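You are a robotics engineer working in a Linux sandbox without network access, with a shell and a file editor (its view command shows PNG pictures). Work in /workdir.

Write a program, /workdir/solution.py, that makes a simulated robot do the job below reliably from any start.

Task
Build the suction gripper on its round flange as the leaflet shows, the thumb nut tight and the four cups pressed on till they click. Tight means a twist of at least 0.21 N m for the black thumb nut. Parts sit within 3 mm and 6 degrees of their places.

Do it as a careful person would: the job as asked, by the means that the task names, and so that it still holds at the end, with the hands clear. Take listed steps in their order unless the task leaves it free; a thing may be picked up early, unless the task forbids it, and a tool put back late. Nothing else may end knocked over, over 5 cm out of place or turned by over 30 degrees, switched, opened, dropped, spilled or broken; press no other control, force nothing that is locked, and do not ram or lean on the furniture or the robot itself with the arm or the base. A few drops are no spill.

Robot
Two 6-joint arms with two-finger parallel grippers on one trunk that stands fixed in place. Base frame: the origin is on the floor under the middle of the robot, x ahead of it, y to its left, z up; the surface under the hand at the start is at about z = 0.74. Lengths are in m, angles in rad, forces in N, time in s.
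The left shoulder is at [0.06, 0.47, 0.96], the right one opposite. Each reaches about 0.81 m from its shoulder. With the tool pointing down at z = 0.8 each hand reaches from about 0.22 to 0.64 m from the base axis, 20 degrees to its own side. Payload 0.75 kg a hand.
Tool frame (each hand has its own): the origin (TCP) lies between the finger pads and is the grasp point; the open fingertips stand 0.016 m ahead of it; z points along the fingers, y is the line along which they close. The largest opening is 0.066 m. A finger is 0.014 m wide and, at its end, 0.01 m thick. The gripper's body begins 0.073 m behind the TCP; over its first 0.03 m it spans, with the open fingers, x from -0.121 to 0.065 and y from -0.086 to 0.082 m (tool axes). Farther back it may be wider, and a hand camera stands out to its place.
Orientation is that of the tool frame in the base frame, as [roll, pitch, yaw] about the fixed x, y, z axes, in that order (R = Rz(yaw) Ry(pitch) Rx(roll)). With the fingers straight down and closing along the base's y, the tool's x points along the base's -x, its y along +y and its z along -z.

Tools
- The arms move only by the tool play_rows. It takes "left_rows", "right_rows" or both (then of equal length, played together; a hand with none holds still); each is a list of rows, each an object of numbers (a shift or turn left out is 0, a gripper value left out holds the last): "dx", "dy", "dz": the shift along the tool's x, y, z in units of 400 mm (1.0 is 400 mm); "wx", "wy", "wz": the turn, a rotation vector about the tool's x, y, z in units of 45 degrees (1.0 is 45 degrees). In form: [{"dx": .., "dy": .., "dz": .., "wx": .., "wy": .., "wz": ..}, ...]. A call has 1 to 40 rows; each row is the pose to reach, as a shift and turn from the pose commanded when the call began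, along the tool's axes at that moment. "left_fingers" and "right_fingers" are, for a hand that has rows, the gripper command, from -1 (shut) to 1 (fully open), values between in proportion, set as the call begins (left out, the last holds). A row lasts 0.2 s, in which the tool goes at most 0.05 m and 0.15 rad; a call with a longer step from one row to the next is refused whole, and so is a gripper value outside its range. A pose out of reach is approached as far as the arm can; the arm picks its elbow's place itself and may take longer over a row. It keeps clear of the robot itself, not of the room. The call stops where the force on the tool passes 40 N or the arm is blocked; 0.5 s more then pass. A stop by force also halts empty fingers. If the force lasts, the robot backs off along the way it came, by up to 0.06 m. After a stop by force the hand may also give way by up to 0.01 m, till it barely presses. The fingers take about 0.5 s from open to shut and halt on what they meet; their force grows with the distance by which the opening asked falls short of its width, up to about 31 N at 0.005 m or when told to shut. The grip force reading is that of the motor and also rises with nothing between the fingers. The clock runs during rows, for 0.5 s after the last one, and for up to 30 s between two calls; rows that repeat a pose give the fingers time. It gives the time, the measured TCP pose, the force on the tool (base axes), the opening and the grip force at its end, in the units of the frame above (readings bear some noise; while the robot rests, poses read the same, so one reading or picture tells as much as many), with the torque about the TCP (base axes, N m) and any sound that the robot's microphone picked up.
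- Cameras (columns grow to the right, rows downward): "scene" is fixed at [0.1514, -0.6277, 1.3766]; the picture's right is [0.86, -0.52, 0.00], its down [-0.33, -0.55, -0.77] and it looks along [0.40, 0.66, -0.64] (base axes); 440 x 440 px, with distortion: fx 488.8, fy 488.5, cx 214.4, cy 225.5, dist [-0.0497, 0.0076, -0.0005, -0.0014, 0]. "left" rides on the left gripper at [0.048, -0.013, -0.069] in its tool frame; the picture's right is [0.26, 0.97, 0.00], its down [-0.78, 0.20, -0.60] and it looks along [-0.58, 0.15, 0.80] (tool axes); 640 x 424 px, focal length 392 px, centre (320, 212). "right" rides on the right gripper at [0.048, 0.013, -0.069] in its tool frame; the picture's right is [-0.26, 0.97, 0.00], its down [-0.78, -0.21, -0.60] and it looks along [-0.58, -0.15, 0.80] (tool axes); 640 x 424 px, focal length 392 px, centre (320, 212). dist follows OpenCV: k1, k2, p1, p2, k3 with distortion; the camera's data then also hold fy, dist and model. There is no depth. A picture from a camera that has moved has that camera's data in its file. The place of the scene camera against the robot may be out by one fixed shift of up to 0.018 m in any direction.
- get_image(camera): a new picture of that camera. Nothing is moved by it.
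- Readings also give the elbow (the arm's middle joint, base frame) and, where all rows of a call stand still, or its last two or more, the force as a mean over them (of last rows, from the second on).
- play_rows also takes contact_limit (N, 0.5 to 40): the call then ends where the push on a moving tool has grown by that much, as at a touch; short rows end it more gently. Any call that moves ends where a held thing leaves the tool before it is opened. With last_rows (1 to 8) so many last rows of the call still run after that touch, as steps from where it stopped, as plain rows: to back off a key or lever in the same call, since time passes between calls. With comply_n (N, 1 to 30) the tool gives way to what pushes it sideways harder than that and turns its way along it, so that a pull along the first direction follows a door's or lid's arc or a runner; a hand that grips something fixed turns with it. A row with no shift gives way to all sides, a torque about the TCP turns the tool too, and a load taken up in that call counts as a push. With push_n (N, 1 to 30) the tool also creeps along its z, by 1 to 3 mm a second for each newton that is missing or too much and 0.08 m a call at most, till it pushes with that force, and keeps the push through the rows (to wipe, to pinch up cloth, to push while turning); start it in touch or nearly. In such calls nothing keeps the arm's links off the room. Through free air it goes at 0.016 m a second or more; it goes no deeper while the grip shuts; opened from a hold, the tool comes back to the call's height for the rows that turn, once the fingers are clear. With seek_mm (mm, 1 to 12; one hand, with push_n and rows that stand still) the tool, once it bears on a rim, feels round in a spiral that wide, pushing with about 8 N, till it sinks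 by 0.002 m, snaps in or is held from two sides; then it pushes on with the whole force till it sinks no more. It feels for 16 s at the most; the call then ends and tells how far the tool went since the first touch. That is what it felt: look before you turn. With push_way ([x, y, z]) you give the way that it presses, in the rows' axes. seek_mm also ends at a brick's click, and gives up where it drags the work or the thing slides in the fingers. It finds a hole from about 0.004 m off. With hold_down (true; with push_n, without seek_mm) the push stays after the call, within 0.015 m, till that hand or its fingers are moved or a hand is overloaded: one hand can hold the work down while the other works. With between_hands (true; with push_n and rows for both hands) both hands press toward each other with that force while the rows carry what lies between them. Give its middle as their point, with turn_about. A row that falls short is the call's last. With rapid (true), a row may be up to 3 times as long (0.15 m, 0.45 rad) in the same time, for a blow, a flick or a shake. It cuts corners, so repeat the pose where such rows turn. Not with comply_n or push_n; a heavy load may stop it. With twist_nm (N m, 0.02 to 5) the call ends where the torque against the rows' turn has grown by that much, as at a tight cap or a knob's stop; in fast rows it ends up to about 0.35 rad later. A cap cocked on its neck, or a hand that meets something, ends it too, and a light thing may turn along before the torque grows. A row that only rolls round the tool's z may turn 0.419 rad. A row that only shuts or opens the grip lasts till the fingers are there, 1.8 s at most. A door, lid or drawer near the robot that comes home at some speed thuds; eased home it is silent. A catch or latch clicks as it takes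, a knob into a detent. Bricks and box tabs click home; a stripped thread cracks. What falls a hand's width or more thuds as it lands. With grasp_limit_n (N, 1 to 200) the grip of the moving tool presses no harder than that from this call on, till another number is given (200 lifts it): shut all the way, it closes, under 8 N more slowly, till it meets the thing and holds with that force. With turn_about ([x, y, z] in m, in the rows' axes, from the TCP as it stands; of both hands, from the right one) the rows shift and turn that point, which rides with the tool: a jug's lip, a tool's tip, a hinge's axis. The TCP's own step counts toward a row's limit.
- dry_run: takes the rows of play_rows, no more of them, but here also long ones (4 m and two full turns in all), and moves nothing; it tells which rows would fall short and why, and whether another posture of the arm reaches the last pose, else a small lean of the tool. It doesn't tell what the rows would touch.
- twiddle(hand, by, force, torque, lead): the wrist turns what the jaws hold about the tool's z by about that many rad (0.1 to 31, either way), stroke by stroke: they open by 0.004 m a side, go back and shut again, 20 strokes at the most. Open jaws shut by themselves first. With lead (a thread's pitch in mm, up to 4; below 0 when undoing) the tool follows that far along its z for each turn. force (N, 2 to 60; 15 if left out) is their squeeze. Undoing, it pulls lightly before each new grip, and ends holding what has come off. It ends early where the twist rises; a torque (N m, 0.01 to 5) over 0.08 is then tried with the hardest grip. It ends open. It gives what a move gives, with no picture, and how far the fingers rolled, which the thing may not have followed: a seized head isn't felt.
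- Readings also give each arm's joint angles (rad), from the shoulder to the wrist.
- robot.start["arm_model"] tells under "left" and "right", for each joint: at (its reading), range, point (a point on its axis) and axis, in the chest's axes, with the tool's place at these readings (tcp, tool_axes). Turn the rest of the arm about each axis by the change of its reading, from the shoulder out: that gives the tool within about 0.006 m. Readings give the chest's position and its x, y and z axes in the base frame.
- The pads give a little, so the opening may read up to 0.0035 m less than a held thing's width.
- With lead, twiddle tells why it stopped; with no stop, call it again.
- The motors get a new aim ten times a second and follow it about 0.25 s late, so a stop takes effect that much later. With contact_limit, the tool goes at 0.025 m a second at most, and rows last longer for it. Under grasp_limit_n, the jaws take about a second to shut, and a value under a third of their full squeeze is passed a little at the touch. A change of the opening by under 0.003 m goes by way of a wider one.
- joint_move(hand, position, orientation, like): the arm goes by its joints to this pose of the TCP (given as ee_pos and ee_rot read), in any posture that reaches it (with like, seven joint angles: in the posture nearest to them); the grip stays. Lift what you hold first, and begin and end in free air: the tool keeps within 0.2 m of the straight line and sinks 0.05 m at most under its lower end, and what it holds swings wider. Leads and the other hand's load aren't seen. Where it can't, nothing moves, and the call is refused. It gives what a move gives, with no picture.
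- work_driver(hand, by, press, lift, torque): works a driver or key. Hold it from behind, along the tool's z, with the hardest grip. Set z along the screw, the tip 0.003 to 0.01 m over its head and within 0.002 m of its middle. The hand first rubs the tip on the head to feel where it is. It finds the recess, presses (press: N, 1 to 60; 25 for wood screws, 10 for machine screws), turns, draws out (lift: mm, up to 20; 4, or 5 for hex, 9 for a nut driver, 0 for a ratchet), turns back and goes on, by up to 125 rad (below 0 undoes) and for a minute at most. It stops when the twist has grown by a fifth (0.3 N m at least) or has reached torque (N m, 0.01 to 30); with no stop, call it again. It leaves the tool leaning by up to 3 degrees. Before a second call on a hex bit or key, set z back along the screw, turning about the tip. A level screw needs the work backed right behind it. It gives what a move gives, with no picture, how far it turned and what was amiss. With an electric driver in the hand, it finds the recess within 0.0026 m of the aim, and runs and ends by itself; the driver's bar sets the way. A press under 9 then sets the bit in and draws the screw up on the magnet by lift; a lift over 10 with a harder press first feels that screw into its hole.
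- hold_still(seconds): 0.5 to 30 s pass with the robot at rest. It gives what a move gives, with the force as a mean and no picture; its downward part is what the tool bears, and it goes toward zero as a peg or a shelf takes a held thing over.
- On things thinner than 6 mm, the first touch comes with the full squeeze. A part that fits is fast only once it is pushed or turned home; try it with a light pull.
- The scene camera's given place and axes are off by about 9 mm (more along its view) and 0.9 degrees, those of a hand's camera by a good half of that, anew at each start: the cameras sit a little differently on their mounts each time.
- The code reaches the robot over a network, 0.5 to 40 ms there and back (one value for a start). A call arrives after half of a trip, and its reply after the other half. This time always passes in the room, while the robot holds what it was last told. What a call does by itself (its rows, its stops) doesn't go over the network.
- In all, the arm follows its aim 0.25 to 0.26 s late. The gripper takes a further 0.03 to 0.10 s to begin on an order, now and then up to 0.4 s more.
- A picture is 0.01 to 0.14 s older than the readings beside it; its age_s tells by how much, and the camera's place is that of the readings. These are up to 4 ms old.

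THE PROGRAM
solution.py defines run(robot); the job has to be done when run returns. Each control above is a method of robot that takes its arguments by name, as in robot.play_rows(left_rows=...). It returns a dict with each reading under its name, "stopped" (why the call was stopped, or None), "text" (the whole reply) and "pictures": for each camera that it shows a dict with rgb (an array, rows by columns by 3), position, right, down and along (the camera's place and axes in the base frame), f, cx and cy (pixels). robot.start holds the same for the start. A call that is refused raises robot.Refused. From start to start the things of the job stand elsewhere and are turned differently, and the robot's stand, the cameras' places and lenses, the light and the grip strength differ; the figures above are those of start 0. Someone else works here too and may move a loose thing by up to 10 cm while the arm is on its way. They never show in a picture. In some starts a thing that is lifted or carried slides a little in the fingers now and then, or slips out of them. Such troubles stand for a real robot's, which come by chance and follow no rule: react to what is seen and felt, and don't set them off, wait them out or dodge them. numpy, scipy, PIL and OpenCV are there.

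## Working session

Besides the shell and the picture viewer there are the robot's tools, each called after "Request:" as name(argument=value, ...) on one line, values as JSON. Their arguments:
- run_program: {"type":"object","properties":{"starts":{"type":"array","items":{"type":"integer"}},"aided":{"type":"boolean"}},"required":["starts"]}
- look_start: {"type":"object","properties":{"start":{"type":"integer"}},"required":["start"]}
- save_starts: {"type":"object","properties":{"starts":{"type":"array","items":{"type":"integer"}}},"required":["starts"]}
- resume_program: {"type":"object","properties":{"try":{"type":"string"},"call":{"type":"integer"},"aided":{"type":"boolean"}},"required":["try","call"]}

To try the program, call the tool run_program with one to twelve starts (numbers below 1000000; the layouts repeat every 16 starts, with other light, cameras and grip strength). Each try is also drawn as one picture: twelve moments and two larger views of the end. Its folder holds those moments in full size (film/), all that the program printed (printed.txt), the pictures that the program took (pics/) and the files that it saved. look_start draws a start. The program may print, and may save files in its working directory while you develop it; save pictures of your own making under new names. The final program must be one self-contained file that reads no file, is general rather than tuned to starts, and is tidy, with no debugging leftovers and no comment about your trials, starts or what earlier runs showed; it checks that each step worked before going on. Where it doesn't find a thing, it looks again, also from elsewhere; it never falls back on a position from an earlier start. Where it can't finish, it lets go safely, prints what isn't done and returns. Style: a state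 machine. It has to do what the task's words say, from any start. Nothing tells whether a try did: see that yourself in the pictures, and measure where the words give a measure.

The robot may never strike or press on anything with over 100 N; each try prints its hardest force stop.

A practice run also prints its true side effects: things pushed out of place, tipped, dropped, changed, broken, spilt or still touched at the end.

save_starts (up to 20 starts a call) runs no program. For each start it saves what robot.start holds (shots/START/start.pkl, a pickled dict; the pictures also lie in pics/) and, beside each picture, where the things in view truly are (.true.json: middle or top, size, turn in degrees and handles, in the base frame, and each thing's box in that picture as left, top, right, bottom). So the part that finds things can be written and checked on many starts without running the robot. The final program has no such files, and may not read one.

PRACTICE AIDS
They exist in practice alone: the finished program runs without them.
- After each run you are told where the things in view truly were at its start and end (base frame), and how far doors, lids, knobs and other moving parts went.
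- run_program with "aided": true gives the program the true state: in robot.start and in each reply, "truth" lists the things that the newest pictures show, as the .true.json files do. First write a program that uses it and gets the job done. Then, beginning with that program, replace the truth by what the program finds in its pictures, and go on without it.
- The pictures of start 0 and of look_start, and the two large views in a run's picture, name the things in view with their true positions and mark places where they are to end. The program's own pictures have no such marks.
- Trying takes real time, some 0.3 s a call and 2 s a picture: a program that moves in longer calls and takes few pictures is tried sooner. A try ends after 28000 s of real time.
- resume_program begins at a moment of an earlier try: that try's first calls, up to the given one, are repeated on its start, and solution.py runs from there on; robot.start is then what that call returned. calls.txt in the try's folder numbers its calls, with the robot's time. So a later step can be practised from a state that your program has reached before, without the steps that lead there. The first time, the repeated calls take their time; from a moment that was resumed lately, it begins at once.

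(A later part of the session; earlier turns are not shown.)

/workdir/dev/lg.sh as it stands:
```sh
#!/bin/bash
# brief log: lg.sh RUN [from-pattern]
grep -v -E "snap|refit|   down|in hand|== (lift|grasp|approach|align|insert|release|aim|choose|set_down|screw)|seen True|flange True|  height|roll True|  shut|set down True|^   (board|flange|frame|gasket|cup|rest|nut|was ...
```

Request:
run_program(starts=[32,49,35,36,37,38,41,43])

```text
start 32: the program ran to its end; ended at 2393 s after 1000 calls; force stops 0; side effects: none; picture: runs/021_start32/film.png
truly, at the start (base frame, m): gripper flange middle [0.464, 0.042, 0.777], turned -102.0 degrees; dowel pin middle [0.417, -0.292, 0.755], turned -21.0 degrees; dowel pin middle [0.367, 0.148, 0.755], turned -88.0 degrees; red gasket middle [0.277, -0.048, 0.742], turned 83.0 degrees; blue cup frame middle [0.497, 0.248, 0.758], turned 140.0 degrees; thick washer middle [0.314, -0.261, 0.742], turned 4.0 degrees; black thumb nut middle [0.361, 0.089, 0.747], turned 141.0 degrees; orange suction cup middle [0.292, -0.131, 0.754], turned 72.0 degrees; orange suction cup middle [0.632, -0.185, 0.754], turned 180.0 degrees; orange suction cup middle [0.314, -0.192, 0.754], turned -63.0 degrees; orange suction cup middle [0.364, -0.026, 0.754], turned -50.0 degrees; wooden rest block middle [0.325, 0.2, 0.747], turned -90.0 degrees; white fuse middle [0.47, 0.573, 0.765], turned -90.0 degrees; wooden parts board middle [0.435, -0.175, 0.749], turned -90.0 degrees; clear relay middle [0.545, 0.585, 0.766], turned -90.0 degrees; gripper leaflet middle [0.782, 0.098, 0.873], turned -95.0 degrees
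truly, at the end (base frame, m): gripper flange middle [0.349, -0.348, 0.786], turned 29.0 degrees; dowel pin middle [0.324, -0.36, 0.789], turned 106.0 degrees; red gasket middle [0.347, -0.347, 0.792], turned -151.0 degrees; blue cup frame middle [0.344, -0.345, 0.813], turned -151.0 degrees; thick washer middle [0.356, -0.336, 0.809], turned 146.0 degrees; black thumb nut middle [0.362, 0.092, 0.747], turned 145.0 degrees; orange suction cup middle [0.305, -0.394, 0.754], turned 175.0 degrees; orange suction cup middle [0.632, -0.185, 0.754], turned 180.0 degrees; orange suction cup middle [0.403, -0.379, 0.752], turned -168.0 degrees; orange suction cup middle [0.364, -0.026, 0.754], turned -50.0 degrees; red mushroom head middle [0.345, 0.56, 0.754], turned -90.0 degrees; new element middle [0.395, -0.59, 0.767], turned -90.0 degrees; wooden rest block middle [0.325, 0.2, 0.747], turned -90.0 degrees; white fuse middle [0.47, 0.573, 0.765], turned -90.0 degrees; orange lamp lens middle [0.31, 0.63, 0.751], turned -90.0 degrees; grey fuse cap middle [0.38, 0.63, 0.754], turned -90.0 degrees
Not done: washer, nut, cup, cup, cup, cup (the washer would not go on).

start 49: the program ran to its end; ended at 2952 s after 1326 calls; force stops 4, the hardest at 54 N; side effects: none; picture: runs/021_start49/film.png
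truly, at the start (base frame, m): gripper flange middle [0.35, 0.138, 0.777], turned -151.0 degrees; dowel pin middle [0.28, -0.025, 0.755], turned 33.0 degrees; dowel pin middle [0.425, -0.236, 0.755], turned -7.0 degrees; red gasket middle [0.534, 0.171, 0.751], turned 33.0 degrees; blue cup frame middle [0.465, 0.301, 0.758], turned -169.0 degrees; thick washer middle [0.372, -0.191, 0.742], turned 148.0 degrees; black thumb nut middle [0.507, 0.142, 0.747], turned -157.0 degrees; orange suction cup middle [0.314, -0.148, 0.754], turned 121.0 degrees; orange suction cup middle [0.54, 0.031, 0.754], turned 135.0 degrees; orange suction cup middle [0.454, 0.099, 0.754], turned 86.0 degrees; orange suction cup middle [0.563, -0.147, 0.754], turned 167.0 degrees; wooden parts board middle [0.435, -0.075, 0.749], turned -90.0 degrees; wooden rest block middle [0.325, 0.3, 0.747], turned -90.0 degrees; new element middle [0.395, -0.49, 0.767], turned -90.0 degrees
truly, at the end (base frame, m): gripper flange middle [0.359, -0.072, 0.781], turned -159.0 degrees; dowel pin middle [0.334, -0.082, 0.785], turned -13.0 degrees; dowel pin middle [0.412, 0.167, 0.744], turned 107.0 degrees; red gasket middle [0.358, -0.073, 0.788], turned -159.0 degrees; blue cup frame middle [0.356, -0.072, 0.808], turned -159.0 degrees; thick washer middle [0.357, -0.073, 0.804], turned -54.0 degrees; black thumb nut middle [0.356, -0.073, 0.814], turned -152.0 degrees; orange suction cup middle [0.345, -0.204, 0.752], turned 34.0 degrees; orange suction cup middle [0.291, -0.06, 0.824], turned -150.0 degrees; orange suction cup middle [0.315, -0.124, 0.825], turned -78.0 degrees; orange suction cup middle [0.592, 0.21, 0.754], turned -104.0 degrees; new element middle [0.395, -0.49, 0.767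], turned -90.0 degrees; wooden rest block middle [0.325, 0.3, 0.747], turned -90.0 degrees; clogged element middle [0.435, -0.64, 0.799], turned -90.0 degrees; wooden parts board middle [0.462, -0.087, 0.749], turned -80.0 degrees
Not done: cup, cup (the cup would not go on).

start 35: the program ran to its end; ended at 2113 s after 1077 calls; force stops 0; side effects: none; picture: runs/021_start35/film.png
truly, at the start (base frame, m): gripper flange middle [0.404, 0.001, 0.777], turned -177.0 degrees; dowel pin middle [0.382, -0.104, 0.755], turned -137.0 degrees; dowel pin middle [0.589, -0.25, 0.755], turned 22.0 degrees; red gasket middle [0.338, 0.144, 0.751], turned -100.0 degrees; blue cup frame middle [0.503, 0.241, 0.758], turned -11.0 degrees; thick washer middle [0.402, -0.246, 0.742], turned 174.0 degrees; black thumb nut middle [0.533, -0.062, 0.747], turned 109.0 degrees; orange suction cup middle [0.439, 0.111, 0.754], turned -55.0 degrees; orange suction cup middle [0.541, 0.001, 0.754], turned -153.0 degrees; orange suction cup middle [0.511, 0.118, 0.754], turned 31.0 degrees; orange suction cup middle [0.338, -0.172, 0.754], turned -159.0 degrees; wooden rest block middle [0.371, 0.15, 0.747], turned -88.0 degrees; wooden parts board middle [0.485, -0.225, 0.749], turned -90.0 degrees
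truly, at the end (base frame, m): gripper flange middle [0.394, 0.065, 0.777], turned -168.0 degrees; dowel pin middle [0.368, 0.059, 0.783], turned 175.0 degrees; dowel pin middle [0.42, 0.07, 0.783], turned -23.0 degrees; red gasket middle [0.393, 0.064, 0.784], turned -168.0 degrees; blue cup frame middle [0.393, 0.064, 0.804], turned 12.0 degrees; black thumb nut middle [0.394, 0.065, 0.809], turned 64.0 degrees; orange suction cup middle [0.44, 0.109, 0.826], turned 6.0 degrees; orange suction cup middle [0.454, 0.042, 0.826], turned -122.0 degrees; orange suction cup middle [0.333, 0.086, 0.826], turned 49.0 degrees; orange suction cup middle [0.347, 0.019, 0.826], turned -50.0 degrees; red mushroom head middle [0.395, 0.51, 0.754], turned -90.0 degrees; white fuse middle [0.52, 0.523, 0.765], turned -90.0 degrees; wooden rest block middle [0.369, 0.15, 0.747], turned -88.0 degrees; wooden parts board middle [0.485, -0.228, 0.749], turned -90.0 degrees; new element middle [0.445, -0.64, 0.767], turned -90.0 degrees; clear relay middle [0.595, 0.535, 0.766], turned -90.0 degrees
The suction gripper is built.

start 36: the program ran to its end; ended at 1108 s after 594 calls; force stops 0; side effects: none; picture: runs/021_start36/film.png
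truly, at the start (base frame, m): gripper flange middle [0.382, -0.002, 0.777], turned -90.0 degrees; dowel pin middle [0.278, -0.249, 0.755], turned 175.0 degrees; dowel pin middle [0.46, 0.083, 0.755], turned 147.0 degrees; red gasket middle [0.596, -0.042, 0.742], turned 72.0 degrees; blue cup frame middle [0.513, 0.212, 0.758], turned 95.0 degrees; thick washer middle [0.322, -0.148, 0.742], turned 133.0 degrees; black thumb nut middle [0.34, -0.222, 0.747], turned -171.0 degrees; orange suction cup middle [0.414, 0.126, 0.754], turned -110.0 degrees; orange suction cup middle [0.594, -0.143, 0.754], turned -93.0 degrees; orange suction cup middle [0.348, 0.104, 0.754], turned 27.0 degrees; orange suction cup middle [0.62, -0.233, 0.754], turned -93.0 degrees; wooden rest block middle [0.325, 0.2, 0.747], turned -90.0 degrees; wooden parts board middle [0.435, -0.175, 0.749], turned -90.0 degrees
truly, at the end (base frame, m): gripper flange middle [0.301, -0.021, 0.777], turned -168.0 degrees; red gasket middle [0.302, -0.021, 0.784], turned -167.0 degrees; blue cup frame middle [0.301, -0.021, 0.804], turned 13.0 degrees; thick washer middle [0.301, -0.021, 0.8], turned 152.0 degrees; black thumb nut middle [0.301, -0.021, 0.809], turned -67.0 degrees; orange suction cup middle [0.347, 0.024, 0.826], turned 172.0 degrees; orange suction cup middle [0.239, 0.0, 0.826], turned 53.0 degrees; orange suction cup middle [0.362, -0.042, 0.826], turned -108.0 degrees; new element middle [0.395, -0.59, 0.767], turned -90.0 degrees; wooden rest block middle [0.325, 0.2, 0.747], turned -90.0 degrees; wooden parts board middle [0.435, -0.175, 0.749], turned -90.0 degrees; clogged element middle [0.435, -0.74, 0.799], turned -90.0 degrees
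The suction gripper is built.

start 37: the program ran to its end; ended at 700 s after 340 calls; force stops 0; side effects: none; picture: runs/021_start37/film.png
truly, at the start (base frame, m): gripper flange middle [0.518, -0.06, 0.777], turned -108.0 degrees; dowel pin middle [0.256, -0.041, 0.755], turned -92.0 degrees; dowel pin middle [0.369, -0.063, 0.755], turned -111.0 degrees; red gasket middle [0.323, 0.197, 0.742], turned -13.0 degrees; blue cup frame middle [0.539, 0.142, 0.758], turned 38.0 degrees; thick washer middle [0.392, -0.414, 0.742], turned 61.0 degrees; black thumb nut middle [0.407, 0.0, 0.747], turned -123.0 degrees; orange suction cup middle [0.503, -0.307, 0.762], turned -82.0 degrees; orange suction cup middle [0.268, -0.187, 0.754], turned -127.0 degrees; orange suction cup middle [0.343, -0.21, 0.754], turned -124.0 degrees; orange suction cup middle [0.318, -0.109, 0.754], turned 148.0 degrees; wooden rest block middle [0.325, 0.1, 0.747], turned -90.0 degrees; wooden parts board middle [0.459, -0.245, 0.749], turned -90.0 degrees; red mushroom head middle [0.345, 0.46, 0.754], turned -90.0 degrees; gripper leaflet middle [0.77, -0.146, 0.873], turned -89.0 degrees; white fuse middle [0.47, 0.473, 0.765], turned -90.0 degrees
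truly, at the end (base frame, m): gripper flange middle [0.313, 0.005, 0.777], turned -78.0 degrees; dowel pin middle [0.307, 0.031, 0.783], turned -176.0 degrees; dowel pin middle [0.319, -0.022, 0.783], turned -89.0 degrees; red gasket middle [0.312, 0.004, 0.784], turned -78.0 degrees; blue cup frame middle [0.312, 0.004, 0.804], turned -78.0 degrees; thick washer middle [0.312, 0.004, 0.8], turned -30.0 degrees; black thumb nut middle [0.407, 0.0, 0.747], turned -123.0 degrees; orange suction cup middle [0.503, -0.307, 0.762], turned -82.0 degrees; orange suction cup middle [0.268, -0.187, 0.754], turned -127.0 degrees; orange suction cup middle [0.343, -0.21, 0.754], turned -124.0 degrees; orange suction cup middle [0.318, -0.109, 0.754], turned 148.0 degrees; red mushroom head middle [0.345, 0.46, 0.754], turned -90.0 degrees; orange lamp lens middle [0.31, 0.53, 0.751], turned -90.0 degrees; grey fuse cap middle [0.38, 0.53, 0.754], turned -90.0 degrees; wooden parts board middle [0.459, -0.245, 0.749], turned -90.0 degrees; clear relay middle [0.545, 0.485, 0.766], turned -90.0 degrees
Not done: nut, cup, cup, cup, cup (the nut would not go on).

start 38: the program ran to its end; ended at 1264 s after 689 calls; force stops 0; side effects: none; picture: runs/021_start38/film.png
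truly, at the start (base frame, m): gripper flange middle [0.541, 0.206, 0.777], turned 13.0 degrees; dowel pin middle [0.39, 0.094, 0.755], turned -127.0 degrees; dowel pin middle [0.419, 0.003, 0.755], turned 134.0 degrees; red gasket middle [0.297, 0.267, 0.742], turned 6.0 degrees; blue cup frame middle [0.554, 0.009, 0.758], turned -31.0 degrees; thick washer middle [0.553, -0.172, 0.742], turned 5.0 degrees; black thumb nut middle [0.305, -0.158, 0.747], turned 154.0 degrees; orange suction cup middle [0.428, -0.165, 0.762], turned 93.0 degrees; orange suction cup middle [0.376, -0.031, 0.754], turned 60.0 degrees; orange suction cup middle [0.404, -0.048, 0.76], turned 4.0 degrees; wooden parts board middle [0.426, -0.193, 0.749], turned -85.0 degrees; wooden rest block middle [0.325, 0.2, 0.747], turned -90.0 degrees
truly, at the end (base frame, m): gripper flange middle [0.519, 0.195, 0.777], turned -38.0 degrees; dowel pin middle [0.498, 0.212, 0.783], turned -139.0 degrees; dowel pin middle [0.541, 0.179, 0.783], turned 151.0 degrees; red gasket middle [0.52, 0.194, 0.784], turned -38.0 degrees; blue cup frame middle [0.52, 0.195, 0.804], turned 142.0 degrees; black thumb nut middle [0.519, 0.195, 0.809], turned -23.0 degrees; orange suction cup middle [0.456, 0.202, 0.826], turned 102.0 degrees; orange suction cup middle [0.543, 0.135, 0.826], turned -108.0 degrees; orange suction cup middle [0.497, 0.256, 0.826], turned 124.0 degrees; orange suction cup middle [0.585, 0.189, 0.826], turned 98.0 degrees; new element middle [0.395, -0.59, 0.767], turned -90.0 degrees; wooden rest block middle [0.325, 0.2, 0.747], turned -90.0 degrees; white fuse middle [0.47, 0.573, 0.765], turned -90.0 degrees; wooden parts board middle [0.426, -0.193, 0.749], turned -85.0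 degrees; white fuse middle [0.47, 0.613, 0.765], turned -90.0 degrees; clear relay middle [0.545, 0.585, 0.766], turned -90.0 degrees
The suction gripper is built.

start 41: the program ran to its end; ended at 359 s after 164 calls; force stops 0; side effects: none; picture: runs/021_start41/film.png
truly, at the start (base frame, m): gripper flange middle [0.389, -0.047, 0.777], turned -91.0 degrees; dowel pin middle [0.526, -0.408, 0.755], turned 162.0 degrees; dowel pin middle [0.326, 0.048, 0.755], turned -141.0 degrees; red gasket middle [0.397, 0.056, 0.742], turned -160.0 degrees; blue cup frame middle [0.533, 0.03, 0.758], turned -165.0 degrees; thick washer middle [0.279, -0.183, 0.742], turned -116.0 degrees; black thumb nut middle [0.286, -0.102, 0.747], turned 81.0 degrees; orange suction cup middle [0.297, -0.011, 0.754], turned -141.0 degrees; orange suction cup middle [0.575, -0.155, 0.754], turned 12.0 degrees; orange suction cup middle [0.586, -0.245, 0.754], turned 120.0 degrees; wooden parts board middle [0.435, -0.275, 0.749], turned -90.0 degrees; wooden rest block middle [0.325, 0.1, 0.747], turned -90.0 degrees; gripper leaflet middle [0.78, -0.106, 0.873], turned -91.0 degrees
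truly, at the end (base frame, m): gripper flange middle [0.442, 0.17, 0.777], turned 15.0 degrees; dowel pin middle [0.417, 0.163, 0.783], turned 27.0 degrees; dowel pin middle [0.331, 0.064, 0.744], turned 148.0 degrees; red gasket middle [0.397, 0.056, 0.742], turned -160.0 degrees; blue cup frame middle [0.533, 0.03, 0.758], turned -165.0 degrees; thick washer middle [0.279, -0.183, 0.742], turned -116.0 degrees; black thumb nut middle [0.286, -0.102, 0.747], turned 81.0 degrees; orange suction cup middle [0.298, 0.006, 0.752], turned -167.0 degrees; orange suction cup middle [0.317, -0.316, 0.754], turned -43.0 degrees; orange suction cup middle [0.586, -0.245, 0.754], turned 120.0 degrees; red mushroom head middle [0.345, 0.46, 0.754], turned -90.0 degrees; orange lamp lens middle [0.31, 0.53, 0.751], turned -90.0 degrees; grey fuse cap middle [0.38, 0.53, 0.754], turned -90.0 degrees; white fuse middle [0.47, 0.473, 0.765], turned -90.0 degrees; white fuse middle [0.47, 0.513, 0.765], turned -90.0 degrees; wooden parts board middle [0.435, -0.275, 0.749], turned -90.0 degrees
Not done: pin, gasket, frame, washer, nut, cup, cup, cup, cup (no hand can take the pin to its place).

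start 43: the program ran to its end; ended at 7081 s after 3571 calls; force stops 0; side effects: none; picture: runs/021_start43/film.png
truly, at the start (base frame, m): gripper flange middle [0.239, 0.049, 0.777], turned 83.0 degrees; dowel pin middle [0.282, -0.079, 0.755], turned 68.0 degrees; dowel pin middle [0.454, -0.015, 0.755], turned 129.0 degrees; red gasket middle [0.27, 0.209, 0.752], turned -90.0 degrees; blue cup frame middle [0.408, 0.174, 0.758], turned -69.0 degrees; thick washer middle [0.449, -0.367, 0.742], turned 28.0 degrees; black thumb nut middle [0.557, -0.108, 0.747], turned -29.0 degrees; orange suction cup middle [0.262, -0.237, 0.754], turned -46.0 degrees; orange suction cup middle [0.376, -0.08, 0.754], turned -46.0 degrees; orange suction cup middle [0.409, 0.059, 0.754], turned -171.0 degrees; orange suction cup middle [0.381, 0.001, 0.754], turned 171.0 degrees; wooden rest block middle [0.238, 0.185, 0.747], turned -110.0 degrees; wooden parts board middle [0.385, -0.225, 0.749], turned -90.0 degrees
truly, at the end (base frame, m): gripper flange middle [0.423, 0.009, 0.777], turned -8.0 degrees; dowel pin middle [0.45, 0.005, 0.783], turned 70.0 degrees; dowel pin middle [0.397, 0.013, 0.783], turned -85.0 degrees; red gasket middle [0.423, 0.009, 0.784], turned 170.0 degrees; blue cup frame middle [0.423, 0.009, 0.804], turned -8.0 degrees; black thumb nut middle [0.423, 0.009, 0.809], turned -166.0 degrees; orange suction cup middle [0.376, -0.08, 0.754], turned -46.0 degrees; orange suction cup middle [0.413, 0.07, 0.754], turned -172.0 degrees; orange suction cup middle [0.488, 0.009, 0.754], turned 148.0 degrees; red mushroom head middle [0.295, 0.51, 0.754], turned -90.0 degrees; white fuse middle [0.42, 0.523, 0.765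], turned -90.0 degrees; grey fuse cap middle [0.33, 0.58, 0.754], turned -90.0 degrees; white fuse middle [0.42, 0.563, 0.765], turned -90.0 degrees; orange lamp lens middle [0.26, 0.58, 0.751], turned -90.0 degrees; wooden parts board middle [0.385, -0.225, 0.749], turned -90.0 degrees; clear relay middle [0.495, 0.535, 0.766], turned -90.0 degrees
Not done: nut, cup, cup, cup, cup (the nut would not go on).
```

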